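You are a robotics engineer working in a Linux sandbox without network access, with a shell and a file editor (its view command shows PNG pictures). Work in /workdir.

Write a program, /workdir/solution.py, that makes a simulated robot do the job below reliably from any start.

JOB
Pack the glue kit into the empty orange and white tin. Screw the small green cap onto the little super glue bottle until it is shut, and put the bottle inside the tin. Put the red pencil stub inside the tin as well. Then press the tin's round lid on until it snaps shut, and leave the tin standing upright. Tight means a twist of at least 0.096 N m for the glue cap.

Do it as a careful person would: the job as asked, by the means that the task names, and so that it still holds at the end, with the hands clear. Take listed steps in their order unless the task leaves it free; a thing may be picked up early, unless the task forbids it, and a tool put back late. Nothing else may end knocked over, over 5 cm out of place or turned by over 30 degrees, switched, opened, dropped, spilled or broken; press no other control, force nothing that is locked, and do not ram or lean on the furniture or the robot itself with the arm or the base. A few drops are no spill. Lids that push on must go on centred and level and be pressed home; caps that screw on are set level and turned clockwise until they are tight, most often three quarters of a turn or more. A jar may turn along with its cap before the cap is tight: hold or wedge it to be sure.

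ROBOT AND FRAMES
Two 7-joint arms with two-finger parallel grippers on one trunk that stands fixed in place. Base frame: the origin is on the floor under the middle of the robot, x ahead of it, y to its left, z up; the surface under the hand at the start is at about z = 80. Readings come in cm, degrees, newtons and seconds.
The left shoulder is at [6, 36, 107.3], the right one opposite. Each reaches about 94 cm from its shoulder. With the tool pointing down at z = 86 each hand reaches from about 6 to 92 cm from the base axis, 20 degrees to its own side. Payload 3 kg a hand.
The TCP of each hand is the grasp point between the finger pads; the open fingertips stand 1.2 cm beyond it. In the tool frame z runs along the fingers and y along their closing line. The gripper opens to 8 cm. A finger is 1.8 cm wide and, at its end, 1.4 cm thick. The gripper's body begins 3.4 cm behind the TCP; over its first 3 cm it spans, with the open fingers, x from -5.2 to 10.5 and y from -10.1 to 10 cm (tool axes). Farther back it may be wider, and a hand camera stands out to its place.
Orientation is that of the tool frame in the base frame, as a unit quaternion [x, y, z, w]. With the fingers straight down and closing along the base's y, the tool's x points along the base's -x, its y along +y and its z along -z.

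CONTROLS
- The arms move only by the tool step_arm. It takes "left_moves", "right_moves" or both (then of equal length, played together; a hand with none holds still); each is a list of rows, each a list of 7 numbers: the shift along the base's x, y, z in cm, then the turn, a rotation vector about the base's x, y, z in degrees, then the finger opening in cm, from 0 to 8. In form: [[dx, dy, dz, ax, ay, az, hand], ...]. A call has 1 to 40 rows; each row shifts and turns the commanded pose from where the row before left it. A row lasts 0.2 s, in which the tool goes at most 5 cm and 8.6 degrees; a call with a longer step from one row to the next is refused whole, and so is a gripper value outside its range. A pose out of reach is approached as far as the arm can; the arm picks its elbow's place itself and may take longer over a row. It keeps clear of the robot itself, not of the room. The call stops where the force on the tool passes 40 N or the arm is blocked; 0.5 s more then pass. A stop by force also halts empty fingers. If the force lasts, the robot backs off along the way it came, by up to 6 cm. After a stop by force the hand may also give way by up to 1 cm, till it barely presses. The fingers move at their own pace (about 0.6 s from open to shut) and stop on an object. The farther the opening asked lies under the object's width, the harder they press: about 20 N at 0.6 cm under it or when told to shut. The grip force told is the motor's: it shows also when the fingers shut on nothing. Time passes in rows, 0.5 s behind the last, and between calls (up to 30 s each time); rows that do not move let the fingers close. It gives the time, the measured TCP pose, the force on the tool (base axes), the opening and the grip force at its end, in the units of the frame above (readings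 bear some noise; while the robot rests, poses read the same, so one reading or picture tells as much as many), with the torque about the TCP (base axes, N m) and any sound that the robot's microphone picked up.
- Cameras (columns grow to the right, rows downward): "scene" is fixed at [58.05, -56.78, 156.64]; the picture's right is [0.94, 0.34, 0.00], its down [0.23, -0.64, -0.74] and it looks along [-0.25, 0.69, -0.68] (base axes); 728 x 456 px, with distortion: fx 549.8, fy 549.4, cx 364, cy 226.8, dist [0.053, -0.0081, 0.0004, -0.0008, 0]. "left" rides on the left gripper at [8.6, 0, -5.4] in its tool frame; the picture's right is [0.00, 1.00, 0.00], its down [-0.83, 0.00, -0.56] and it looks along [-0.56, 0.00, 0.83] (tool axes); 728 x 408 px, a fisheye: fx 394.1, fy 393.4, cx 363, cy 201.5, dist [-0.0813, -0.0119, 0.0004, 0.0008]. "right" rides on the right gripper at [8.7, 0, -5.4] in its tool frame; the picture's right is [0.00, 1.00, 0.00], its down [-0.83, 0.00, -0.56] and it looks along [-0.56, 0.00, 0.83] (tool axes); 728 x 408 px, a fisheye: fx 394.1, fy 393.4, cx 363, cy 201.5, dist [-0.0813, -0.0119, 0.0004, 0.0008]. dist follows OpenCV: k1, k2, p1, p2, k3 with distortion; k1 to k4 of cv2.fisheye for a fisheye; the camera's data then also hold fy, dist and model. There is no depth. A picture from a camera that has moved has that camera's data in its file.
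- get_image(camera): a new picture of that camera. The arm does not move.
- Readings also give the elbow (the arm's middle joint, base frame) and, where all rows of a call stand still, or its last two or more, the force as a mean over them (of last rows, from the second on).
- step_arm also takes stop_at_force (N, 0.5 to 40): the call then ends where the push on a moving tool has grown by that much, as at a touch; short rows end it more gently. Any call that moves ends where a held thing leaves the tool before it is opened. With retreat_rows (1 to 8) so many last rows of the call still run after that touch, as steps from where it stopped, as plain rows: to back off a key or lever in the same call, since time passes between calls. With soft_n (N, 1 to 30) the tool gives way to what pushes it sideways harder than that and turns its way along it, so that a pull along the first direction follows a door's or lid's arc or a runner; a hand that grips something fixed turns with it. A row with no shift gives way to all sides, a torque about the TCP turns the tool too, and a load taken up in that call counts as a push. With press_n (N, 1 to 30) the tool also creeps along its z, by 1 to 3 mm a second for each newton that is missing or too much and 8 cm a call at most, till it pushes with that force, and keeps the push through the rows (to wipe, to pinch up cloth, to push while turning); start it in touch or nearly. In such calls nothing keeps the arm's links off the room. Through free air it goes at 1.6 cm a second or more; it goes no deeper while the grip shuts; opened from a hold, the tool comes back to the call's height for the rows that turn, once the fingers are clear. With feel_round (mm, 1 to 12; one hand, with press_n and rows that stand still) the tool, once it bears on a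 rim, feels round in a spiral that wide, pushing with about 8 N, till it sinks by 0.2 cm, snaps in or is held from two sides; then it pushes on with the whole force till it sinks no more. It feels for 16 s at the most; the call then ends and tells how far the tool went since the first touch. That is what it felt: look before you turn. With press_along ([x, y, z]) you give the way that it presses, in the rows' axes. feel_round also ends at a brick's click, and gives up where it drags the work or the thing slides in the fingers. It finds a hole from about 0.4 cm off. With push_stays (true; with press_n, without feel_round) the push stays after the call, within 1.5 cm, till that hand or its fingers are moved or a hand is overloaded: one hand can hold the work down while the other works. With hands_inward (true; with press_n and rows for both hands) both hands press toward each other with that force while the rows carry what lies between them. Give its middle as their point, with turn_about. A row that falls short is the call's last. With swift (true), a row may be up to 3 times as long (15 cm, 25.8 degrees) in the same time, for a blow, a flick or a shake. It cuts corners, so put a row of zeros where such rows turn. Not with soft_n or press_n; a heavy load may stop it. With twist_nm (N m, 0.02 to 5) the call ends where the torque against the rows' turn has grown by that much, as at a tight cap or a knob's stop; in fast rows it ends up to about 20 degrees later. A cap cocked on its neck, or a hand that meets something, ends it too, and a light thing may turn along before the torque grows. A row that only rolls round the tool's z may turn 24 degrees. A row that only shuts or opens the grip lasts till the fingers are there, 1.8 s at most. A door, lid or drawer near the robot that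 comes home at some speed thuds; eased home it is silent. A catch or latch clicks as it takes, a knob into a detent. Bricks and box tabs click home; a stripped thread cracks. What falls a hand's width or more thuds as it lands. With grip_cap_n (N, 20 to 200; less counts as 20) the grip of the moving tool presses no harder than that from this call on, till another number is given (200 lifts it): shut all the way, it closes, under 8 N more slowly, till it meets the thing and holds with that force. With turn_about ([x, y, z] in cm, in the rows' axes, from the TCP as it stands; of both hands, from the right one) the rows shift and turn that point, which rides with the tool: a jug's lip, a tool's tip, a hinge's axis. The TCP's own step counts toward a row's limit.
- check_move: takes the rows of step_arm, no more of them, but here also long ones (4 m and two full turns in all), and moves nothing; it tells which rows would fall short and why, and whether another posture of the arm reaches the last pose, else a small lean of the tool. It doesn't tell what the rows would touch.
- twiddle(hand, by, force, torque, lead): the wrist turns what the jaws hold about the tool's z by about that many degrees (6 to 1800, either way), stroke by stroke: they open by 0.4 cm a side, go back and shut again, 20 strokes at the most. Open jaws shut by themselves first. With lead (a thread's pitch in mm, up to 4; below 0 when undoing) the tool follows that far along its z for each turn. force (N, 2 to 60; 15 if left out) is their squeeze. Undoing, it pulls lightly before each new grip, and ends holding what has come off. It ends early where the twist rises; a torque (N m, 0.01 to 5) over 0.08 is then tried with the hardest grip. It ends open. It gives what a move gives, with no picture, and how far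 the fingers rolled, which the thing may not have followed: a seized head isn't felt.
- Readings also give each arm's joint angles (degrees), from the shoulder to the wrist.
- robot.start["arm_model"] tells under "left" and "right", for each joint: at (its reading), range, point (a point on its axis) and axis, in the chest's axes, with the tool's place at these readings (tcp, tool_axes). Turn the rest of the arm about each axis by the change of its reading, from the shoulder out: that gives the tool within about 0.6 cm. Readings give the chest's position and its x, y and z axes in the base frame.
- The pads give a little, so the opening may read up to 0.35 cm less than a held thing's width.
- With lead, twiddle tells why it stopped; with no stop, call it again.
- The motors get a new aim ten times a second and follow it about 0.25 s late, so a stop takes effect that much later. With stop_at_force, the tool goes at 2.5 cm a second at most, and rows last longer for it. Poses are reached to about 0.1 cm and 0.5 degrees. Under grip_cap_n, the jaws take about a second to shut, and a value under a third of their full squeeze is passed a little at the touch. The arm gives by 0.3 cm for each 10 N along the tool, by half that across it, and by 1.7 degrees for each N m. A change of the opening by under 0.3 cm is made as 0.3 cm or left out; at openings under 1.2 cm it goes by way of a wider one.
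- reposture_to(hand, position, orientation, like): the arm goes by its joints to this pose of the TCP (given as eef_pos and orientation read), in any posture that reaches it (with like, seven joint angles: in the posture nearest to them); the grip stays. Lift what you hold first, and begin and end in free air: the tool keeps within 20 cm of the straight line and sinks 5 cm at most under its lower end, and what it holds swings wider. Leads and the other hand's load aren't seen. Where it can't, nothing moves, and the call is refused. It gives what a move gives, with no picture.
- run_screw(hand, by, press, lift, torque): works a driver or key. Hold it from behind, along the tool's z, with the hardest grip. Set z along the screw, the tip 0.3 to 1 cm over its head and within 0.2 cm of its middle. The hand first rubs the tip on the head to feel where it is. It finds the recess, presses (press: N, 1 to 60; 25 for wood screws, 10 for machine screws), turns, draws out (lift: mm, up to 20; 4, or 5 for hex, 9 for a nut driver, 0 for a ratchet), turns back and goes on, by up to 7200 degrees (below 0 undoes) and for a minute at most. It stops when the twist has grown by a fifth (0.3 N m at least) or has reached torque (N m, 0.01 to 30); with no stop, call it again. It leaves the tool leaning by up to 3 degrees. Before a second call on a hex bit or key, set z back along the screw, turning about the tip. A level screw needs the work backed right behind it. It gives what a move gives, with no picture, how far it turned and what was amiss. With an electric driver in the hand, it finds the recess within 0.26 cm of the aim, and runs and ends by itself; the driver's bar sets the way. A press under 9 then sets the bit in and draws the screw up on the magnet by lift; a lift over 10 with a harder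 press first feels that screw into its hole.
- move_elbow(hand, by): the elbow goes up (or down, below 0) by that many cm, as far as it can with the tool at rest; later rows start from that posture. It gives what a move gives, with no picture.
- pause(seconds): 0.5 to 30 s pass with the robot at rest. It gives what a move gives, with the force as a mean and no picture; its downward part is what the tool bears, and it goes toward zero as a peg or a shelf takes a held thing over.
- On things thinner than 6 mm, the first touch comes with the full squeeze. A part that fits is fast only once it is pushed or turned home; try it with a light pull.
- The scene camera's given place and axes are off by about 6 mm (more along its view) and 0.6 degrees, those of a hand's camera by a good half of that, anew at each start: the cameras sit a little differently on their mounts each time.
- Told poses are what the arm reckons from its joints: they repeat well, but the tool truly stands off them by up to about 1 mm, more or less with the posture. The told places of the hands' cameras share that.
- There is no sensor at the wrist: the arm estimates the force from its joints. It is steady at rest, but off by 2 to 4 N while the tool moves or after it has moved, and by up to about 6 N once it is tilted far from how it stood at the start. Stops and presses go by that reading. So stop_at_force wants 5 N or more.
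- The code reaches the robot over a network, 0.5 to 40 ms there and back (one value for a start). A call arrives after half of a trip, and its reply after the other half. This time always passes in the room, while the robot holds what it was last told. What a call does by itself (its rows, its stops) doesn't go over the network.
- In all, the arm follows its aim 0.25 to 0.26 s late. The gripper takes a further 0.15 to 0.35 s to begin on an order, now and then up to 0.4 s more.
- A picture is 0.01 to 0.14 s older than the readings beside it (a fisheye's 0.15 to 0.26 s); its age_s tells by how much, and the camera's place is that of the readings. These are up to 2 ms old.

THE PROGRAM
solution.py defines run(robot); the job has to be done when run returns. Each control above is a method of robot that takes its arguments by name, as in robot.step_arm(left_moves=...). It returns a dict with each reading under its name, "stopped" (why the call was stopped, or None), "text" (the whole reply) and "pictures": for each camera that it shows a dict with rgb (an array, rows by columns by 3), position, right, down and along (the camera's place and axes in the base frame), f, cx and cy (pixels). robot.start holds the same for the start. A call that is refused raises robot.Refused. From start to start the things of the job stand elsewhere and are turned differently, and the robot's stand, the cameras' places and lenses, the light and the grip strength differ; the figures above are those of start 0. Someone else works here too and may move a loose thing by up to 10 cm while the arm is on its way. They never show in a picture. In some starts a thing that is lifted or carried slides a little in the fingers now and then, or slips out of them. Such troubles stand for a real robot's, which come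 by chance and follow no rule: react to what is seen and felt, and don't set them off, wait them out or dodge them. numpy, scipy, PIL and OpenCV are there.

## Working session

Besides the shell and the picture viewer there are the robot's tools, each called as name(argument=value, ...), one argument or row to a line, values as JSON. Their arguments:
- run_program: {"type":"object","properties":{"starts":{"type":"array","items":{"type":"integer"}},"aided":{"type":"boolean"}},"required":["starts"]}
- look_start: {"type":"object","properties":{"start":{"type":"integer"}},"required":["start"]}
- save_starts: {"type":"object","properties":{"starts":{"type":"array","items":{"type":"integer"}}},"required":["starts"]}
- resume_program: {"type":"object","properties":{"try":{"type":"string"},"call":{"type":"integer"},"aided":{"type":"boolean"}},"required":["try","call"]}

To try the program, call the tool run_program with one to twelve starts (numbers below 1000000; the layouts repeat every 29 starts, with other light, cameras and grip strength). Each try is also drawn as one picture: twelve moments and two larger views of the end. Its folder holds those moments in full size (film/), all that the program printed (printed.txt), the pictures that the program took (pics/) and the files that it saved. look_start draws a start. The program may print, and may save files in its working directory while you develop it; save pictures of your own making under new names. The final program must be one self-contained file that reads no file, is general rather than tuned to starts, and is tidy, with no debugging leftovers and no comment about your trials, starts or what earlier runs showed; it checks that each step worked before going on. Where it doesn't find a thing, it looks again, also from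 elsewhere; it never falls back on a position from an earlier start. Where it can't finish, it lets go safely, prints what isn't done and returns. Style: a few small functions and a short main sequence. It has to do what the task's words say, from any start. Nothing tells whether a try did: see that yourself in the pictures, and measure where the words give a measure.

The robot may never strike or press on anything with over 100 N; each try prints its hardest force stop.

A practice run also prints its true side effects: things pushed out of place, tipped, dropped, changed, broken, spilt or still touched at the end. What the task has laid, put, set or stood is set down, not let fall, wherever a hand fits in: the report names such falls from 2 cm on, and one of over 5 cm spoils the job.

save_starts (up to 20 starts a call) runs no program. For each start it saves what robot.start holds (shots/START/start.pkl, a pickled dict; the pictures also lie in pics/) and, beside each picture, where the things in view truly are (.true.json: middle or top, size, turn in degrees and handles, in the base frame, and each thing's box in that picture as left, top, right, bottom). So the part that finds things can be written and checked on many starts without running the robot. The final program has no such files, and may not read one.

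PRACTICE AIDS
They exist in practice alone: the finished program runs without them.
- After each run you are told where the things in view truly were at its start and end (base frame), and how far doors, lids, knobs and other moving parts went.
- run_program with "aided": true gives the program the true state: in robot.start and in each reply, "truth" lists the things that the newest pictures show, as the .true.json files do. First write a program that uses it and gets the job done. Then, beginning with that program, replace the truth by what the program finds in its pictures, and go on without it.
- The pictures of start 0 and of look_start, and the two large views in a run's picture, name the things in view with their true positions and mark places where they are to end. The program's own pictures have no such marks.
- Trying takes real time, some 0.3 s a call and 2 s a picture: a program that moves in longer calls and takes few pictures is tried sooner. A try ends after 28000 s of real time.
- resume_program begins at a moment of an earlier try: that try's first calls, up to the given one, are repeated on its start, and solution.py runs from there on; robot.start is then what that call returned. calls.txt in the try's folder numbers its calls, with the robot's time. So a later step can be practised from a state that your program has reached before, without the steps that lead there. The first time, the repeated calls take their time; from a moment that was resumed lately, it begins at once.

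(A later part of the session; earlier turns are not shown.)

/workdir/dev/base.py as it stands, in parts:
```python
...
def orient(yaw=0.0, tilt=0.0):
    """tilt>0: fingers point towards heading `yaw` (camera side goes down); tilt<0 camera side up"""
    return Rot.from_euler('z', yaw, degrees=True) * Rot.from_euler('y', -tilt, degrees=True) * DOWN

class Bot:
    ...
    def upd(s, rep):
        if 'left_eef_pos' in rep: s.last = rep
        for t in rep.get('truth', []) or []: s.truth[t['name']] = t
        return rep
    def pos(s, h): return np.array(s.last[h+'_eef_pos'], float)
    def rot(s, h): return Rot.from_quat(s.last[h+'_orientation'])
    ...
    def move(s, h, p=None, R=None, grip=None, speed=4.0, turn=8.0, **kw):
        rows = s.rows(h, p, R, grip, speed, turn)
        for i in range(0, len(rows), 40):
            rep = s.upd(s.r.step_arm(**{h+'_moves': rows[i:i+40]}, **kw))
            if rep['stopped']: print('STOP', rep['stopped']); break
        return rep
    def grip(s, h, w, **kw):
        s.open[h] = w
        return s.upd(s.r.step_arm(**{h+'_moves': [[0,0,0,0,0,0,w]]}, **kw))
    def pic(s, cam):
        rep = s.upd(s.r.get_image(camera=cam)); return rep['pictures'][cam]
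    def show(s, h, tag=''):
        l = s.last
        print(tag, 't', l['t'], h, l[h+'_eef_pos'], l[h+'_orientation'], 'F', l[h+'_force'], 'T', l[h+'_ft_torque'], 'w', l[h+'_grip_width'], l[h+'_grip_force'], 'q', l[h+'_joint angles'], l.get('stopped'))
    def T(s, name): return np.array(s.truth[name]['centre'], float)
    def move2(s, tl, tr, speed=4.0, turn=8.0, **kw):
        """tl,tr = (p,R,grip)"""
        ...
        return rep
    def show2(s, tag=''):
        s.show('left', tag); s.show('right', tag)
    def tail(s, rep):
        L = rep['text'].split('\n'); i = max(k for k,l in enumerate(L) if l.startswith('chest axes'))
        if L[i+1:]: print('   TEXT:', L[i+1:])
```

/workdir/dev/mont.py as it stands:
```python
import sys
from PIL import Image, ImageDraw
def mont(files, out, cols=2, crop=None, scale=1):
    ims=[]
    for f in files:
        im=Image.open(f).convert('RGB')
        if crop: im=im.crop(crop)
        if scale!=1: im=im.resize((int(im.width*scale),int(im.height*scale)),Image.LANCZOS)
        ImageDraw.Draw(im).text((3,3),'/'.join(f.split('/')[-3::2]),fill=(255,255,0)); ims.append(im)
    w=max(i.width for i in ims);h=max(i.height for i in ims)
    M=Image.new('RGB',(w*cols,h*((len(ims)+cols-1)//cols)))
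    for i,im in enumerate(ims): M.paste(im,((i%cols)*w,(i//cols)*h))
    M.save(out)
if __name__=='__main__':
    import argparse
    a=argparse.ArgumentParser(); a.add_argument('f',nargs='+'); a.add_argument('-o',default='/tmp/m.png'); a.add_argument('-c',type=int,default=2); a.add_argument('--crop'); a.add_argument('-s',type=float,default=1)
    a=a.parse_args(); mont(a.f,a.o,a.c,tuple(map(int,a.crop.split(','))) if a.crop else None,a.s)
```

run_program(
  starts=[5],
  aided=true,
)

```text
start 5: the program ran to its end; ended at 35 s after 34 calls; force stops 0; side effects: none; picture: runs/005_start5/film.png
truly, at the start (base frame, cm): super glue bottle middle [44.2, 16.6, 83.9], turned 38.0 degrees; wood varnish tin middle [59.4, 1.4, 85.8], turned -100.0 degrees; pencil stub middle [39.5, -24.6, 80.4], turned 180.0 degrees; glue cap middle [52.0, 25.0, 81.4], turned -90.0 degrees; sanding block middle [62.5, -12.0, 81.5], turned -82.0 degrees; lid middle [48.0, -23.0, 80.2], turned -90.0 degrees; torn glue card middle [65.6, -29.7, 80.0], turned -15.0 degrees; pine spacer block middle [76.5, 40.0, 80.9], turned -10.0 degrees; card shim middle [78.5, -27.5, 80.0], turned -78.0 degrees; bar clamp pad middle [80.6, -13.6, 81.3], slid to 0.0 (shut -0.3, open 2.8); bar clamp screw handle middle [76.4, -2.9, 81.3], turned to 0.0 degrees (shut -432.0, open 4032.0); clamping batten middle [84.5, 40.0, 80.9], turned -84.0 degrees
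truly, at the end (base frame, cm): super glue bottle middle [44.2, 16.6, 83.9], turned 38.0 degrees; wood varnish tin middle [59.3, 11.5, 85.8], turned -100.0 degrees; pencil stub middle [39.5, -24.6, 80.4], turned 180.0 degrees; sanding block middle [62.5, -12.0, 81.5], turned -82.0 degrees; bar clamp screw handle middle [76.4, -2.9, 81.3], turned to 0.0 degrees (shut -432.0, open 4032.0); lid middle [51.2, -16.0, 80.2], turned -89.0 degrees; glue cap middle [52.0, 25.0, 81.4], turned -90.0 degrees; pine spacer block middle [76.5, 40.0, 80.9], turned -10.0 degrees; bar clamp clutch lever middle [83.1, -7.9, 81.3], turned to -0.0 degrees (shut 0.0, open 14.0); bar clamp pad middle [80.6, -13.6, 81.3], slid to 0.0 (shut -0.3, open 2.8); bar clamp jaw middle [84.6, -9.1, 81.3], slid to 12.25 (shut 3.0, open 32.5); clamping batten middle [84.5, 40.0, 80.9], turned -84.0 degrees; bar clamp middle [81.9, -5.8, 81.3], turned -69.0 degrees; torn glue card middle [65.6, -29.7, 80.0], turned -15.0 degrees; digital caliper middle [90.4, 3.1, 80.4], turned -89.0 degrees; caliper slider middle [91.3, 10.1, 80.8], slid to 0.0 (shut 0.0, open 15.0)
truly, parts that move: bar clamp pad slides from -3 (shut) to 28 (open) mm: 0 at the start, 0 to 0 on the way, 0 at the end; bar clamp screw handle turns from -432 (shut) to 4032 (open) degrees: 0 at the start, 0 to 0 on the way, 0 at the end; bar clamp clutch lever turns from 0 (shut) to 14 (open) degrees: -0 at the start, -0 to -0 on the way, -0 at the end; bar clamp jaw slides from 30 (shut) to 325 (open) mm: 122.5 at the start, 122.5 to 122.5 on the way, 122.5 at the end; caliper slider slides from 0 (shut) to 150 (open) mm: 0 at the start, 0 to 0 on the way, 0 at the end
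] F [-0.7, -0.5, -1.7] T [0.14, -0.22, 0.02] w 8.0 0.0 q [12.9, 14.0, 11.9, 117.5, -3.0, 48.6, 26.6] None
over t 17.3 right [59.41, -8.83, 96.28] [-0.001, 1.0, 0.001, 0.0] F [0.1, -2.1, -0.9] T [0.29, -0.02, -0.06] w 8.0 0.1 q [18.7, 15.8, 8.6, 114.6, -3.0, 49.7, 28.8] None
{'name': 'lid', 'centre': [51.2, -16.0, 80.2], 'size': [10.5, 10.5, 0.4], 'yaw': -89.0, 'tilt': 0, 'foot_top_z': [80.0, 80.3]}
down t 19.5 left [59.49, 11.45, 93.05] [-0.004, 1.0, -0.014, -0.001] F [-0.7, 10.1, 2.1] T [-1.0, -0.05, 0.11] w 8.0 0.0 q [12.8, 17.1, 11.9, 118.6, -2.8, 44.1, 26.7] None
down t 19.5 right [59.5, -8.68, 92.99] [-0.001, 1.0, 0.012, 0.002] F [-1.2, -10.5, 1.0] T [1.0, -0.12, 0.07] w 8.0 0.1 q [18.4, 18.7, 8.8, 116.1, -2.4, 44.7, 28.3] None
{'name': 'lid', 'centre': [51.2, -16.0, 80.2], 'size': [10.5, 10.5, 0.4], 'yaw': -89.0, 'tilt': 0, 'foot_top_z': [80.0, 80.3]}
released t 21.1 left [59.28, 13.18, 92.94] [0.0, 1.0, 0.011, 0.002] F [-0.3, 0.4, -0.8] T [-0.03, -0.1, 0.06] w 8.0 0.1 q [13.2, 16.1, 10.6, 119.9, -6.0, 44.6, 27.6] None
released t 21.1 right [59.29, -10.35, 93.04] [-0.003, 1.0, -0.011, 0.001] F [-0.2, 1.0, 1.3] T [-0.03, 0.05, -0.06] w 8.0 0.0 q [18.6, 17.7, 7.6, 117.1, -4.9, 45.9, 29.0] None
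{'name': 'lid', 'centre': [51.2, -16.0, 80.2], 'size': [10.5, 10.5, 0.4], 'yaw': -89.0, 'tilt': 0, 'foot_top_z': [80.0, 80.3]}
{'name': 'lid', 'centre': [51.2, -16.0, 80.2], 'size': [10.5, 10.5, 0.4], 'yaw': -89.0, 'tilt': 0, 'foot_top_z': [80.0, 80.3]}
press 10 t 28.1 right [59.43, 1.5, 91.76] [0.002, 1.0, 0.0, -0.002] F [-0.5, 0.3, 1.0] T [-0.01, -0.01, 0.01] w 0.0 27.3 q [25.6, 28.3, 10.5, 102.8, -6.3, 49.6, 39.1] None
{'name': 'lid', 'centre': [51.2, -16.0, 80.2], 'size': [10.5, 10.5, 0.4], 'yaw': -89.0, 'tilt': 0, 'foot_top_z': [80.0, 80.3]}
press 20 t 30.6 right [59.52, 1.55, 88.1] [0.001, 1.0, 0.013, 0.003] F [-3.7, -3.8, 15.1] T [0.85, -0.12, 0.0] w 0.0 27.3 q [25.4, 31.5, 10.4, 104.2, -6.3, 43.8, 38.8] None
{'name': 'lid', 'centre': [51.2, -16.0, 80.2], 'size': [10.5, 10.5, 0.4], 'yaw': -89.0, 'tilt': 0, 'foot_top_z': [80.0, 80.3]}
press 30 t 33.1 right [59.64, 1.69, 87.98] [-0.003, 1.0, 0.025, 0.006] F [-6.3, -4.3, 29.4] T [1.45, -0.04, 0.24] w 0.0 26.8 q [24.5, 31.6, 11.0, 104.8, -5.5, 42.1, 37.5] None
{'name': 'lid', 'centre': [51.2, -16.0, 80.2], 'size': [10.5, 10.5, 0.4], 'yaw': -89.0, 'tilt': 0, 'foot_top_z': [80.0, 80.3]}
{'name': 'lid', 'centre': [51.2, -16.0, 80.2], 'size': [10.5, 10.5, 0.4], 'yaw': -89.0, 'tilt': 0, 'foot_top_z': [80.0, 80.3]}
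```

```bash
cd /workdir; cat > dev/last.sh <<'E'
ls -d /workdir/runs/* | sort | tail -1
E
R=$(sh dev/last.sh); cut -c1-200 $R/printed.txt; cp $R/film.png /tmp/film.png
```

```text
low t 4.5 left [47.87, -11.59, 84.07] [0.001, 1.0, 0.0, -0.001] F [-1.1, 0.8, -0.2] T [-0.14, -0.09, -0.05] w 8.0 0.0 q [32.9, 34.1, 16.6, 107.9, -14.3, 40.1, 57.7] None
low t 4.5 right [47.94, -34.4, 84.08] [-0.001, 1.0, 0.0, -0.001] F [0.5, -0.2, 1.2] T [0.1, 0.04, -0.02] w 8.0 0.0 q [5.8, 6.7, -3.4, 152.4, 1.1, 21.0, 1.2] None
low t 6.6 left [48.0, -11.52, 81.25] [0.001, 1.0, 0.0, -0.001] F [-0.2, 1.8, -0.9] T [-0.18, 0.08, 0.1] w 8.0 0.1 q [33.6, 37.3, 15.5, 107.4, -15.3, 37.4, 58.2] None
low t 6.6 right [48.08, -34.53, 81.26] [-0.002, 1.0, 0.0, 0.002] F [-0.9, -1.0, 2.2] T [0.14, 0.01, 0.06] w 8.0 0.1 q [5.3, 11.9, -2.8, 151.9, 2.2, 16.1, 0.2] None
squeezed t 9.2 left [48.11, -12.55, 81.27] [-0.003, 1.0, -0.001, -0.001] F [-1.1, 9.3, 0.9] T [-0.22, -0.02, -0.05] w 7.89 0.0 q [34.4, 38.4, 15.4, 105.2, -15.1, 38.4, 58.8] None
squeezed t 9.2 right [48.04, -33.48, 81.3] [0.0, 1.0, -0.001, 0.001] F [-0.7, -9.9, 1.8] T [0.27, 0.03, 0.04] w 7.89 0.1 q [6.6, 11.9, -2.8, 151.8, 1.6, 16.1, 2.3] None
{'name': 'lid', 'centre': [48.0, -23.0, 80.2], 'size': [10.5, 10.5, 0.4], 'yaw': -90.0, 'tilt': 0, 'foot_top_z': [80.0, 80.4]}
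lifted t 12.7 left [48.16, -12.55, 96.14] [-0.003, 1.0, 0.001, -0.001] F [-0.6, 10.0, -1.9] T [-0.16, 0.05, -0.06] w 7.88 0.1 q [32.0, 23.9, 18.9, 103.9, -9.4, 53.8, 55.3] None
lifted t 12.7 right [48.02, -33.39, 96.23] [-0.001, 1.0, -0.002, 0.001] F [-1.3, -8.7, 1.0] T [-0.14, -0.07, -0.07] w 7.88 0.1 q [6.5, -12.1, -2.9, 150.1, -1.3, 42.0, 4.5] None
{'name': 'lid', 'centre': [48.0, -23.0, 95.1], 'size': [10.5, 10.5, 0.4], 'yaw': -91.0, 'tilt': 1, 'foot_top_z': [94.8, 95.3]}
   TEXT: ['heard: thud']
over t 17.3 left [59.4, 11.68, 96.27] [-0.002, 1.0, -0.005, -0.001] F [-0.7, -0.5, -1.7] T [0.14, -0.22, 0.02] w 8.0 0.0 q [12.9, 14.0, 11.9, 117.5, -3.0, 48.6, 26.6] None
over t 17.3 right [59.41, -8.83, 96.28] [-0.001, 1.0, 0.001, 0.0] F [0.1, -2.1, -0.9] T [0.29, -0.02, -0.06] w 8.0 0.1 q [18.7, 15.8, 8.6, 114.6, -3.0, 49.7, 28.8] None
{'name': 'lid', 'centre': [51.2, -16.0, 80.2], 'size': [10.5, 10.5, 0.4], 'yaw': -89.0, 'tilt': 0, 'foot_top_z': [80.0, 80.3]}
down t 19.5 left [59.49, 11.45, 93.05] [-0.004, 1.0, -0.014, -0.001] F [-0.7, 10.1, 2.1] T [-1.0, -0.05, 0.11] w 8.0 0.0 q [12.8, 17.1, 11.9, 118.6, -2.8, 44.1, 26.7] None
down t 19.5 right [59.5, -8.68, 92.99] [-0.001, 1.0, 0.012, 0.002] F [-1.2, -10.5, 1.0] T [1.0, -0.12, 0.07] w 8.0 0.1 q [18.4, 18.7, 8.8, 116.1, -2.4, 44.7, 28.3] None
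{'name': 'lid', 'centre': [51.2, -16.0, 80.2], 'size': [10.5, 10.5, 0.4], 'yaw': -89.0, 'tilt': 0, 'foot_top_z': [80.0, 80.3]}
released t 21.1 left [59.28, 13.18, 92.94] [0.0, 1.0, 0.011, 0.002] F [-0.3, 0.4, -0.8] T [-0.03, -0.1, 0.06] w 8.0 0.1 q [13.2, 16.1, 10.6, 119.9, -6.0, 44.6, 27.6] None
released t 21.1 right [59.29, -10.35, 93.04] [-0.003, 1.0, -0.011, 0.001] F [-0.2, 1.0, 1.3] T [-0.03, 0.05, -0.06] w 8.0 0.0 q [18.6, 17.7, 7.6, 117.1, -4.9, 45.9, 29.0] None
{'name': 'lid', 'centre': [51.2, -16.0, 80.2], 'size': [10.5, 10.5, 0.4], 'yaw': -89.0, 'tilt': 0, 'foot_top_z': [80.0, 80.3]}
{'name': 'lid', 'centre': [51.2, -16.0, 80.2], 'size': [10.5, 10.5, 0.4], 'yaw': -89.0, 'tilt': 0, 'foot_top_z': [80.0, 80.3]}
press 10 t 28.1 right [59.43, 1.5, 91.76] [0.002, 1.0, 0.0, -0.002] F [-0.5, 0.3, 1.0] T [-0.01, -0.01, 0.01] w 0.0 27.3 q [25.6, 28.3, 10.5, 102.8, -6.3, 49.6, 39.1] None
{'name': 'lid', 'centre': [51.2, -16.0, 80.2], 'size': [10.5, 10.5, 0.4], 'yaw': -89.0, 'tilt': 0, 'foot_top_z': [80.0, 80.3]}
press 20 t 30.6 right [59.52, 1.55, 88.1] [0.001, 1.0, 0.013, 0.003] F [-3.7, -3.8, 15.1] T [0.85, -0.12, 0.0] w 0.0 27.3 q [25.4, 31.5, 10.4, 104.2, -6.3, 43.8, 38.8] None
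{'name': 'lid', 'centre': [51.2, -16.0, 80.2], 'size': [10.5, 10.5, 0.4], 'yaw': -89.0, 'tilt': 0, 'foot_top_z': [80.0, 80.3]}
press 30 t 33.1 right [59.64, 1.69, 87.98] [-0.003, 1.0, 0.025, 0.006] F [-6.3, -4.3, 29.4] T [1.45, -0.04, 0.24] w 0.0 26.8 q [24.5, 31.6, 11.0, 104.8, -5.5, 42.1, 37.5] None
{'name': 'lid', 'centre': [51.2, -16.0, 80.2], 'size': [10.5, 10.5, 0.4], 'yaw': -89.0, 'tilt': 0, 'foot_top_z': [80.0, 80.3]}
{'name': 'lid', 'centre': [51.2, -16.0, 80.2], 'size': [10.5, 10.5, 0.4], 'yaw': -89.0, 'tilt': 0, 'foot_top_z': [80.0, 80.3]}
```

View /tmp/film.png

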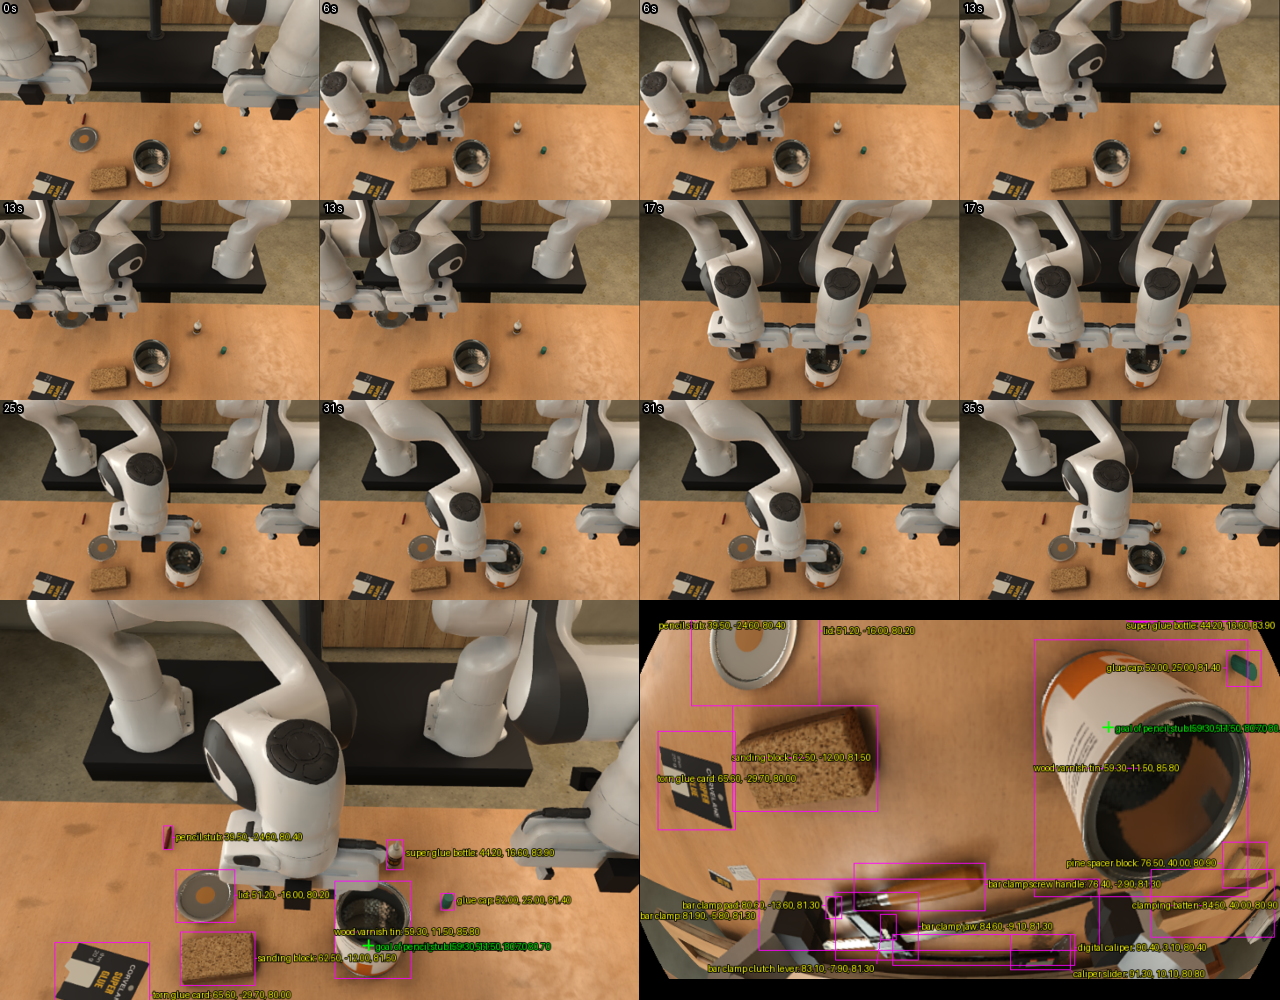

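```bash
cd /workdir; cat runs/005_start5/calls.txt | head -16 | tr '\n' ';'; python3 - <<'E'
s=open('dev/base.py').read()
s=s.replace("DOWN = ","""_log=open('log.txt','w')
def log(*a):
    _log.write(' '.join(str(np.round(x,2).tolist()) if isinstance(x,np.ndarray) else (f'{x:.2f}' if isinstance(x,float) else str(x)) for x in a)+'\\n'); _log.flush()
DOWN = """,1).replace('print(','log(')
s=s.replace("""log(tag, 't', l['t'], h, l[h+'_eef_pos'], l[h+'_orientation'], 'F', l[h+'_force'], 'T', l[h+'_ft_torque'], 'w', l[h+'_grip_width'], l[h+'_grip_force'], 'q', l[h+'_joint angles'], l.get('stopped'))""",
"""e=np.round((s.rot(h)*DOWN.inv()).as_euler('ZYX',degrees=True),1)
        log(tag, l['t'], h[0], l[h+'_eef_pos'], 'ypr', e, 'F', l[h+'_force'], 'T', l[h+'_ft_torque'], 'w', l[h+'_grip_width'], l[h+'_grip_force'], *(['q', np.round(l[h+'_joint angles']).astype(int)] if q else []))""").replace("def show(s, h, tag='')","def show(s, h, tag='', q=False)").replace("def show2(s, tag='')","def show2(s, tag='', q=False)").replace("s.show('left', tag); s.show('right', tag)","s.show('left', tag, q); s.show('right', tag, q)")
s+='''    def tr(s, name):
        t=s.truth[name]; log('     true', name, t['centre'], 'yaw', t['yaw'], 'tilt', t['tilt'], t['foot_top_z'])
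'''
open('dev/base.py','w').write(s)
E
cat > dev/e5.py <<'E'
def run(robot):
    b = Bot(robot); w=8.0
    b.show2('start')
    dd=np.array([11.4,24.4,0])/20
    row=[[*dd,0,0,0,w]]
    for i in range(7):
        rep=b.upd(robot.step_arm(left_moves=row*3,right_moves=row*3,press_n=10,hands_inward=True)); b.tail(rep); b.show2('c%d'%i)
        b.pic('right'); b.tr('lid'); b.tr('wood varnish tin')
        if 'thud' in rep['text']: break
E
cat dev/base.py dev/e5.py > solution.py
```

```text
1 2.8 s step_arm;2 4.5 s step_arm;3 5.7 s step_arm;4 6.6 s step_arm;5 6.6 s get_image;6 6.6 s get_image;7 9.2 s step_arm;8 9.2 s get_image;9 9.2 s get_image;10 12.7 s step_arm;11 12.7 s get_image;12 12.8 s get_image;13 12.8 s get_image;14 17.3 s step_arm;15 17.3 s get_image;16 17.4 s get_image;
```

resume_program(
  try="runs/005_start5",
  call=13,
  aided=true,
)

```text
start 5: the program ran to its end; ended at 20 s after 12 calls; force stops 0; side effects: none; picture: runs/006_start5/film.png
truly, at the start (base frame, cm): super glue bottle middle [44.2, 16.6, 83.9], turned 38.0 degrees; wood varnish tin middle [59.4, 1.4, 85.8], turned -100.0 degrees; pencil stub middle [39.5, -24.6, 80.4], turned 180.0 degrees; glue cap middle [52.0, 25.0, 81.4], turned -90.0 degrees; sanding block middle [62.5, -12.0, 81.5], turned -82.0 degrees; lid middle [48.0, -23.0, 80.2], turned -90.0 degrees; torn glue card middle [65.6, -29.7, 80.0], turned -15.0 degrees; pine spacer block middle [76.5, 40.0, 80.9], turned -10.0 degrees; card shim middle [78.5, -27.5, 80.0], turned -78.0 degrees; bar clamp pad middle [80.6, -13.6, 81.3], slid to 0.0 (shut -0.3, open 2.8); bar clamp screw handle middle [76.4, -2.9, 81.3], turned to 0.0 degrees (shut -432.0, open 4032.0); clamping batten middle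 [84.5, 40.0, 80.9], turned -84.0 degrees
truly, at the end (base frame, cm): super glue bottle middle [44.2, 16.6, 83.9], turned 38.0 degrees; wood varnish tin middle [59.3, 10.8, 85.8], turned -100.0 degrees; pencil stub middle [39.5, -24.6, 80.4], turned 180.0 degrees; sanding block middle [62.5, -12.0, 81.5], turned -82.0 degrees; lid middle [58.5, -0.7, 83.1], turned -89.0 degrees; glue cap middle [52.0, 25.0, 81.4], turned -90.0 degrees; bar clamp screw handle middle [76.4, -2.9, 81.3], turned to 0.0 degrees (shut -432.0, open 4032.0); torn glue card middle [65.6, -29.7, 80.0], turned -15.0 degrees; bar clamp pad middle [80.6, -13.6, 81.3], slid to 0.0 (shut -0.3, open 2.8); bar clamp clutch lever middle [83.1, -7.9, 81.3], turned to -0.0 degrees (shut 0.0, open 14.0); card shim middle [78.5, -27.5, 80.0], turned -78.0 degrees; bar clamp jaw middle [84.6, -9.1, 81.3], slid to 12.25 (shut 3.0, open 32.5); bar clamp middle [81.9, -5.8, 81.3], turned -69.0 degrees; card shim middle [81.0, -33.5, 80.0], turned -110.0 degrees; caliper slider middle [91.3, 10.1, 80.8], slid to 0.0 (shut 0.0, open 15.0); digital caliper middle [90.4, 3.1, 80.4], turned -89.0 degrees
truly, parts that move: bar clamp pad slides from -3 (shut) to 28 (open) mm: 0 at the start, 0 to 0 on the way, 0 at the end; bar clamp screw handle turns from -432 (shut) to 4032 (open) degrees: 0 at the start, 0 to 0 on the way, 0 at the end; bar clamp clutch lever turns from 0 (shut) to 14 (open) degrees: -0 at the start, -0 to -0 on the way, -0 at the end; bar clamp jaw slides from 30 (shut) to 325 (open) mm: 122.5 at the start, 122.5 to 122.5 on the way, 122.5 at the end; caliper slider slides from 0 (shut) to 150 (open) mm: 0 at the start, 0 to 0 on the way, 0 at the end
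```

```bash
cd /workdir; R=$(sh dev/last.sh); ls $R; cat $R/log.txt; cp $R/film.png /tmp/film.png
```

```text
calls.txt
film
film.png
log.txt
pics
printed.txt
solution.py
start 12.80 l [48.15, -12.53, 96.12] ypr [0.3, 0.1, 0.1] F [-0.7, 10.2, -1.6] T [-0.17, 0.04, -0.07] w 7.88 0.10
start 12.80 r [48.0, -33.4, 96.24] ypr [0.1, -0.1, -0.2] F [-1.6, -8.8, 1.0] T [-0.15, -0.1, -0.07] w 7.88 0.00
c0 14.20 l [49.75, -8.87, 96.28] ypr [0.2, 0.1, -0.2] F [-0.9, 3.8, -0.7] T [0.04, -0.07, -0.01] w 7.96 0.20
c0 14.20 r [49.75, -29.97, 96.22] ypr [0.2, 0.0, -0.2] F [0.0, -4.7, 0.7] T [0.16, 0.03, -0.1] w 7.96 0.00
     true lid [49.7, -19.4, 95.2] yaw -90.00 tilt 0 [94.9, 95.4]
     true wood varnish tin [59.4, 1.4, 85.8] yaw -100.00 tilt 0 [80.0, 91.7]
c1 15.40 l [51.4, -5.15, 96.28] ypr [0.2, 0.1, -0.2] F [-0.9, 2.5, -0.4] T [-0.08, -0.16, 0.07] w 7.97 0.00
c1 15.40 r [51.5, -26.3, 96.27] ypr [0.2, -0.1, -0.1] F [-0.8, -4.0, 0.4] T [0.2, -0.01, -0.08] w 7.97 0.10
     true lid [51.4, -15.7, 95.2] yaw -90.00 tilt 0 [95.0, 95.4]
     true wood varnish tin [59.3, 10.8, 85.8] yaw -100.00 tilt 0 [80.0, 91.7]
c2 16.50 l [53.11, -1.44, 96.32] ypr [0.2, 0.1, -0.2] F [-0.2, 1.0, -1.4] T [-0.05, 0.04, -0.05] w 8.00 0.00
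c2 16.50 r [53.12, -22.72, 96.26] ypr [0.2, -0.1, -0.1] F [-0.9, -1.1, -1.0] T [0.12, 0.02, 0.08] w 8.00 0.10
     true lid [53.1, -12.1, 95.2] yaw -90.00 tilt 1 [95.0, 95.4]
     true wood varnish tin [59.3, 10.8, 85.8] yaw -100.00 tilt 0 [80.0, 91.7]
c3 17.70 l [54.84, 2.2, 96.22] ypr [0.2, 0.1, -0.2] F [-0.8, 0.3, -0.7] T [0.15, -0.12, -0.04] w 7.98 0.00
c3 17.70 r [54.83, -18.96, 96.3] ypr [0.2, -0.1, -0.1] F [-0.1, -3.3, 1.0] T [0.24, -0.04, 0.02] w 7.98 0.10
     true lid [54.8, -8.4, 95.2] yaw -90.00 tilt 0 [95.0, 95.4]
     true wood varnish tin [59.3, 10.8, 85.8] yaw -100.00 tilt 0 [80.0, 91.7]
c4 18.80 l [56.58, 5.84, 96.24] ypr [0.2, 0.1, -0.2] F [-0.3, 0.9, -1.1] T [-0.03, -0.03, -0.04] w 8.00 0.10
c4 18.80 r [56.62, -15.36, 96.31] ypr [0.2, -0.1, -0.1] F [-0.4, -2.2, 0.2] T [0.12, -0.01, -0.02] w 8.00 0.10
     true lid [56.6, -4.8, 95.2] yaw -90.00 tilt 0 [95.0, 95.4]
     true wood varnish tin [59.3, 10.8, 85.8] yaw -100.00 tilt 0 [80.0, 91.7]
   TEXT: ['heard: thud']
c5 19.90 l [58.25, 9.59, 96.3] ypr [0.2, 0.0, -0.5] F [-0.7, 0.8, 0.2] T [-0.12, -0.11, -0.02] w 8.00 0.00
c5 19.90 r [58.32, -11.8, 96.25] ypr [0.2, -0.1, -0.1] F [-1.1, -1.2, 0.8] T [0.08, 0.03, -0.07] w 8.00 0.00
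     true lid [58.5, -0.7, 83.5] yaw -89.00 tilt 0 [83.3, 83.7]
     true wood varnish tin [59.3, 10.8, 85.8] yaw -100.00 tilt 0 [80.0, 91.7]
```

```bash
cd /workdir; cat > dev/e5.py <<'E'
def run(robot):
    b = Bot(robot); w=8.0
    b.show2('start')
    dd=np.array([11.4,24.4,0])/20
    row=[[*dd,0,0,0,w]]
    for n in (2,3,15):
        rep=b.upd(robot.step_arm(left_moves=row*n,right_moves=row*n)); b.tail(rep); b.show2('c%d'%n)
        b.pic('right'); b.tr('lid'); b.tr('wood varnish tin')
        if 'thud' in rep['text']: return
    b.pic('left'); b.pic('scene')
    for z in (95,93.6,93.0):
        dd=b.T('wood varnish tin')-b.T('lid'); dd[2]=z-b.pos('left')[2]; n=8
        row=[[*(dd/n),0,0,0,w]]
        rep=b.upd(robot.step_arm(left_moves=row*n,right_moves=row*n)); b.tail(rep); b.show2('z%s'%z)
        b.pic('right'); b.pic('left'); b.tr('lid'); b.tr('wood varnish tin')
    rep=b.upd(robot.step_arm(left_moves=[[0,0,0,0,0,0,6]],right_moves=[[0,0,0,0,0,0,6]])); b.tail(rep); b.show2('rel')
    b.pic('right'); b.tr('lid')
    tin=b.T('wood varnish tin');c=np.array([tin[0],tin[1],0]); Z=np.array([0,0,1.0]); u=np.array([0,1.0,0]); R=orient()
    b.move2((c+u*13+Z*99,R,6),(c-u*13+Z*99,R,6))
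    b.move2((c+u*35+Z*105,R,w),(c+Z*100,R,0))
    b.pic('right'); b.tr('lid')
    b.move('right',c+Z*94); b.pic('right')
    for f in (10,20,30):
        rep=b.upd(robot.step_arm(right_moves=[[0,0,0,0,0,0,0]]*10,press_n=f)); b.tail(rep); b.show('right',f'press {f}'); b.pic('right'); b.tr('lid')
    b.move('right',c+Z*100,R,8); b.pic('right'); b.tr('lid')
E
cat dev/base.py dev/e5.py > solution.py
```

```text
(no output)
```

resume_program(
  try="runs/005_start5",
  call=13,
  aided=true,
)

```text
start 5: the program ran to its end; ended at 39 s after 32 calls; force stops 0; side effects: none; picture: runs/007_start5/film.png
truly, at the start (base frame, cm): super glue bottle middle [44.2, 16.6, 83.9], turned 38.0 degrees; wood varnish tin middle [59.4, 1.4, 85.8], turned -100.0 degrees; pencil stub middle [39.5, -24.6, 80.4], turned 180.0 degrees; glue cap middle [52.0, 25.0, 81.4], turned -90.0 degrees; sanding block middle [62.5, -12.0, 81.5], turned -82.0 degrees; lid middle [48.0, -23.0, 80.2], turned -90.0 degrees; torn glue card middle [65.6, -29.7, 80.0], turned -15.0 degrees; pine spacer block middle [76.5, 40.0, 80.9], turned -10.0 degrees; card shim middle [78.5, -27.5, 80.0], turned -78.0 degrees; bar clamp pad middle [80.6, -13.6, 81.3], slid to 0.0 (shut -0.3, open 2.8); bar clamp screw handle middle [76.4, -2.9, 81.3], turned to 0.0 degrees (shut -432.0, open 4032.0); clamping batten middle [84.5, 40.0, 80.9], turned -84.0 degrees
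truly, at the end (base frame, cm): super glue bottle middle [44.2, 16.6, 83.9], turned 38.0 degrees; wood varnish tin middle [59.5, 11.1, 85.8], turned -100.0 degrees; pencil stub middle [39.5, -24.6, 80.4], turned 180.0 degrees; lid middle [59.5, 11.1, 91.9], turned -89.0 degrees; glue cap middle [52.0, 25.0, 81.4], turned -90.0 degrees; bar clamp screw handle middle [76.4, -2.9, 81.3], turned to 0.0 degrees (shut -432.0, open 4032.0); sanding block middle [62.5, -12.0, 81.5], turned -82.0 degrees; pine spacer block middle [76.5, 40.0, 80.9], turned -10.0 degrees; clamping batten middle [84.5, 40.0, 80.9], turned -84.0 degrees; bar clamp jaw middle [84.6, -9.1, 81.3], slid to 12.25 (shut 3.0, open 32.5); caliper slider middle [91.3, 10.1, 80.8], slid to 0.0 (shut 0.0, open 15.0); bar clamp pad middle [80.6, -13.6, 81.3], slid to 0.0 (shut -0.3, open 2.8); digital caliper middle [90.4, 3.1, 80.4], turned -89.0 degrees; bar clamp middle [81.9, -5.8, 81.3], turned -69.0 degrees; torn glue card middle [65.6, -29.7, 80.0], turned -15.0 degrees
truly, parts that move: bar clamp pad slides from -3 (shut) to 28 (open) mm: 0 at the start, 0 to 0 on the way, 0 at the end; bar clamp screw handle turns from -432 (shut) to 4032 (open) degrees: 0 at the start, 0 to 0 on the way, 0 at the end; bar clamp clutch lever turns from 0 (shut) to 14 (open) degrees: -0 at the start, -0 to -0 on the way, -0 at the end; bar clamp jaw slides from 30 (shut) to 325 (open) mm: 122.5 at the start, 122.5 to 122.5 on the way, 122.5 at the end; caliper slider slides from 0 (shut) to 150 (open) mm: 0 at the start, 0 to 0 on the way, 0 at the end
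```

```bash
cd /workdir; R=$(sh dev/last.sh); cat $R/log.txt; ls $R/pics/*.png | xargs -n1 basename | tr '\n' ' '; cp $R/film.png /tmp/film.png
```

```text
start 12.80 l [48.15, -12.53, 96.12] ypr [0.3, 0.1, 0.1] F [-0.7, 10.2, -1.6] T [-0.17, 0.04, -0.07] w 7.88 0.10
start 12.80 r [48.0, -33.4, 96.24] ypr [0.1, -0.1, -0.2] F [-1.6, -8.8, 1.0] T [-0.15, -0.1, -0.07] w 7.88 0.00
c2 13.80 l [49.24, -10.13, 96.18] ypr [0.3, 0.1, 0.1] F [-0.3, 9.0, -0.2] T [0.02, -0.03, 0.02] w 7.87 0.00
c2 13.80 r [49.1, -30.97, 96.32] ypr [0.0, 0.0, -0.3] F [0.0, -11.1, 1.6] T [0.1, 0.12, -0.01] w 7.87 0.00
     true lid [49.2, -20.6, 95.1] yaw -91.00 tilt 1 [94.9, 95.4]
     true wood varnish tin [59.4, 1.4, 85.8] yaw -100.00 tilt 0 [80.0, 91.7]
c3 14.90 l [50.96, -6.48, 96.19] ypr [0.3, 0.2, 0.0] F [-0.7, 9.1, -0.9] T [0.13, -0.12, 0.03] w 7.87 0.00
c3 14.90 r [50.87, -27.32, 96.2] ypr [0.0, 0.0, -0.3] F [-1.6, -10.4, 1.2] T [-0.07, -0.01, -0.07] w 7.87 0.10
     true lid [50.9, -16.9, 95.1] yaw -91.00 tilt 0 [94.9, 95.3]
     true wood varnish tin [59.3, 7.3, 85.9] yaw -99.00 tilt 0 [80.0, 91.7]
c15 18.50 l [59.41, 11.81, 96.26] ypr [0.3, 0.1, 0.0] F [0.1, 6.7, -0.4] T [0.2, -0.02, -0.03] w 7.89 0.00
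c15 18.50 r [59.48, -9.09, 96.21] ypr [0.0, 0.0, -0.3] F [-1.1, -9.1, 0.7] T [0.08, -0.11, -0.03] w 7.89 0.10
     true lid [59.4, 1.4, 95.1] yaw -89.00 tilt 0 [94.9, 95.3]
     true wood varnish tin [59.3, 10.8, 85.8] yaw -100.00 tilt 0 [80.0, 91.7]
z95 20.70 l [59.33, 21.28, 94.99] ypr [0.3, 0.0, -0.1] F [0.0, 7.0, -0.5] T [0.14, -0.15, -0.02] w 7.90 0.00
z95 20.70 r [59.39, 0.37, 94.97] ypr [0.0, 0.0, -0.3] F [-1.1, -8.5, 0.8] T [0.07, -0.03, -0.02] w 7.90 0.10
     true lid [59.3, 10.9, 93.9] yaw -89.00 tilt 0 [93.7, 94.1]
     true wood varnish tin [59.3, 10.8, 85.8] yaw -100.00 tilt 0 [80.0, 91.7]
z93.6 22.80 l [59.38, 21.2, 93.6] ypr [0.3, 0.1, -0.1] F [0.3, 7.2, -0.3] T [0.06, 0.04, 0.03] w 7.90 0.10
z93.6 22.80 r [59.39, 0.3, 93.57] ypr [0.0, 0.0, -0.3] F [0.8, -9.0, 1.3] T [0.22, 0.17, 0.07] w 7.90 0.10
     true lid [59.3, 10.8, 92.5] yaw -90.00 tilt 0 [92.3, 92.7]
     true wood varnish tin [59.3, 10.8, 85.8] yaw -100.00 tilt 0 [80.0, 91.7]
z93.0 25.00 l [59.33, 21.2, 93.13] ypr [0.3, 0.1, -0.2] F [-0.5, 7.8, 0.8] T [0.07, -0.05, 0.08] w 7.90 0.00
z93.0 25.00 r [59.43, 0.32, 93.15] ypr [0.0, -0.1, -0.1] F [0.5, -8.6, 2.7] T [0.25, 0.14, 0.04] w 7.90 0.00
     true lid [59.4, 10.8, 92.0] yaw -89.00 tilt 0 [91.9, 92.2]
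     true wood varnish tin [59.4, 10.8, 85.8] yaw -100.00 tilt 0 [80.0, 91.7]
rel 26.10 l [59.34, 20.99, 93.03] ypr [0.3, 0.1, -0.6] F [-1.6, 3.9, -0.5] T [-0.36, -0.13, 0.01] w 6.01 0.00
rel 26.10 r [59.35, 0.51, 93.04] ypr [-0.1, -0.1, 0.3] F [1.0, -3.8, 1.0] T [0.47, 0.22, -0.03] w 6.01 0.10
     true lid [59.4, 11.0, 92.1] yaw -89.00 tilt 0 [91.9, 92.2]
     true lid [59.4, 11.0, 92.1] yaw -89.00 tilt 0 [91.9, 92.2]
press 10 32.30 r [59.5, 11.02, 93.4] ypr [0.1, -0.1, -0.1] F [-1.1, -3.4, 10.0] T [0.15, 0.14, -0.07] w 0.00 21.20
     true lid [59.4, 11.1, 92.0] yaw -89.00 tilt 0 [91.9, 92.2]
   TEXT: ['heard: snap']
press 20 34.80 r [59.57, 11.06, 93.29] ypr [0.1, -0.3, 0.1] F [-2.7, -4.4, 20.7] T [0.19, 0.09, -0.05] w 0.00 20.80
     true lid [59.5, 11.1, 91.9] yaw -89.00 tilt 0 [91.7, 92.1]
press 30 37.40 r [59.63, 11.13, 93.26] ypr [0.1, -0.5, 0.2] F [-5.2, -7.1, 30.6] T [0.14, 0.18, -0.05] w 0.00 21.40
     true lid [59.5, 11.2, 91.9] yaw -89.00 tilt 0 [91.7, 92.1]
     true lid [59.5, 11.1, 91.9] yaw -89.00 tilt 0 [91.8, 92.1]
017_scene.png 019_right.png 021_right.png 024_right.png 025_left.png 026_scene.png 028_right.png 029_left.png 031_right.png 032_left.png 035_right.png 036_left.png 038_right.png 041_right.png 043_right.png 046_right.png 048_right.png 051_right.png 053_right.png 
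```

```bash
cd /workdir; P=runs/007_start5/pics; python3 dev/mont.py runs/005_start5/pics/*_left.png -c 2 -o /tmp/x.png; python3 dev/mont.py $P/024_right.png $P/025_left.png $P/028_right.png $P/029_left.png $P/041_right.png $P/053_right.png -c 2
```

```text
(no output)
```

View /tmp/m.png

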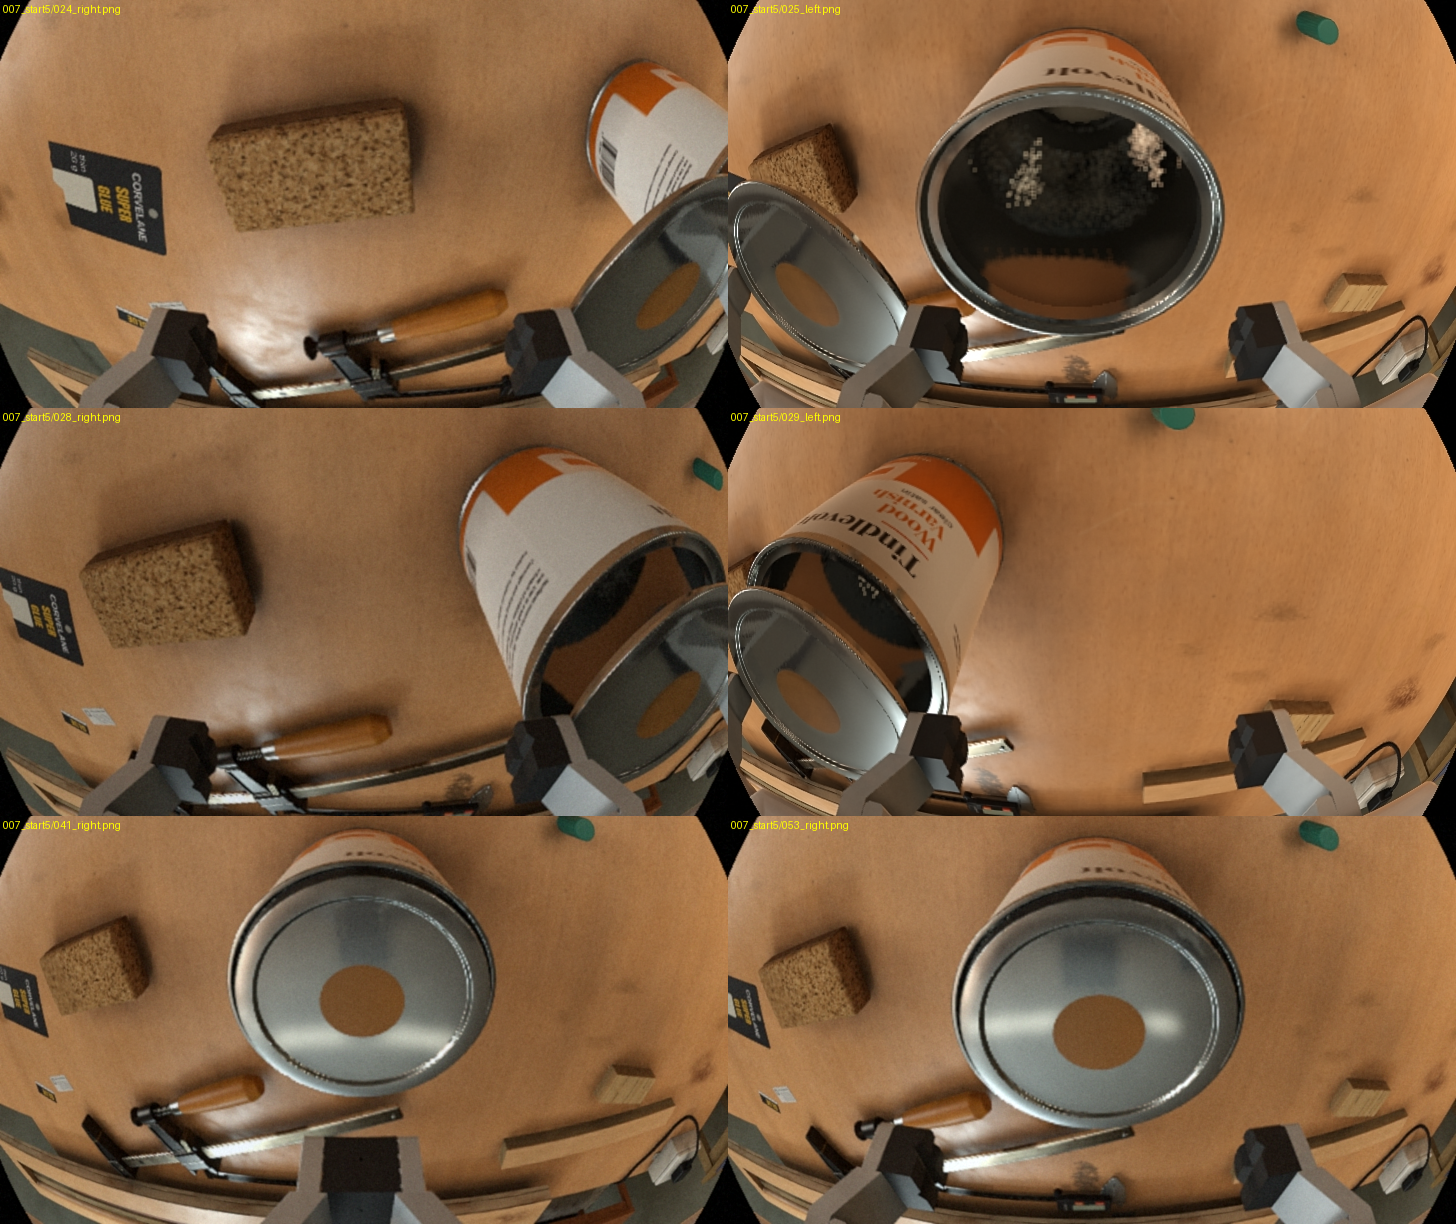

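```bash
cd /workdir; cat > dev/e6.py <<'E'
def run(robot):
    b = Bot(robot); h='left'
    cap=b.T('glue cap'); Z=np.array([0,0,1.0]); F=np.array([1,1,0.0])
    b.move(h,cap*F+Z*92,orient(60),4); b.pic(h); cap=b.T('glue cap')
    b.move(h,cap*F+Z*85); b.move(h,cap*F+Z*82.5,speed=1); b.show(h,'at cap')
    rep=b.grip(h,0); b.tail(rep); b.show(h,'grip'); b.pic(h)
    b.move(h,cap*F+Z*92); b.show(h,'up'); b.pic(h); b.tr('glue cap')
    bot=b.T('super glue bottle')
    b.move(h,bot*F+Z*92); b.pic(h); bot=b.T('super glue bottle'); b.move(h,bot*F+Z*90.8); b.show(h,'over'); b.pic(h); b.tr('glue cap'); b.tr('super glue bottle')
    rep=b.move(h,bot*F+Z*87,speed=0.1,stop_at_force=5); b.tail(rep); b.show(h,'touch',True); b.pic(h); b.tr('glue cap'); b.tr('super glue bottle')
    log([k for k in rep if 'allow' in k],[rep[k] for k in rep if 'allow' in k])
    log(b.truth['glue cap'])
    for i in range(8):
        rep=b.upd(robot.step_arm(left_moves=[[0,0,0,0,0,-6,0]]*5,press_n=6)); b.tail(rep); b.show(h,'turn',True); b.pic(h); b.tr('glue cap'); b.tr('super glue bottle')
    log(b.truth['glue cap'])
E
cat dev/base.py dev/e6.py > solution.py
```

```text
(no output)
```

run_program(
  starts=[0],
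  aided=true,
)

```text
start 0: the program ran to its end; ended at 28 s after 30 calls; force stops 0; side effects: super glue/cap is still touched; picture: runs/008_start0/film.png
truly, at the start (base frame, cm): super glue bottle middle [59.0, 43.9, 83.9], turned 48.0 degrees; wood varnish tin middle [38.9, -1.5, 85.8], turned 120.0 degrees; pencil stub middle [48.5, 16.2, 80.4], turned -35.0 degrees; glue cap middle [52.0, 30.0, 81.4], turned -90.0 degrees; sanding block middle [62.5, -7.0, 81.5], turned -82.0 degrees; lid middle [48.0, -18.0, 80.2], turned -90.0 degrees
truly, at the end (base frame, cm): super glue bottle middle [59.2, 43.9, 83.9], turned 20.0 degrees; wood varnish tin middle [38.9, -1.5, 85.8], turned 120.0 degrees; pencil stub middle [48.5, 16.2, 80.4], turned -35.0 degrees; glue cap middle [59.2, 43.9, 86.8], turned 29.0 degrees; pine spacer block middle [76.5, 45.0, 80.9], turned -10.0 degrees; clamping batten middle [84.5, 45.0, 80.9], turned -84.0 degrees; sanding block middle [62.5, -7.0, 81.5], turned -82.0 degrees; lid middle [48.0, -18.0, 80.2], turned -90.0 degrees; caliper slider middle [91.3, 15.2, 80.8], slid to 0.0 (shut 0.0, open 15.0)
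truly, parts that move: bar clamp screw handle turns from -432 (shut) to 4032 (open) degrees: 0 at the start, 0 to 0 on the way, 0 at the end; caliper slider slides from 0 (shut) to 150 (open) mm: 0 at the start, 0 to 0 on the way, 0 at the end; caliper power button slides from 0 (shut) to 1 (open) mm: -0 at the start, -0 to -0 on the way, -0 at the end; caliper zero button slides from 0 (shut) to 1 (open) mm: -0 at the start, -0 to -0 on the way, -0 at the end
```

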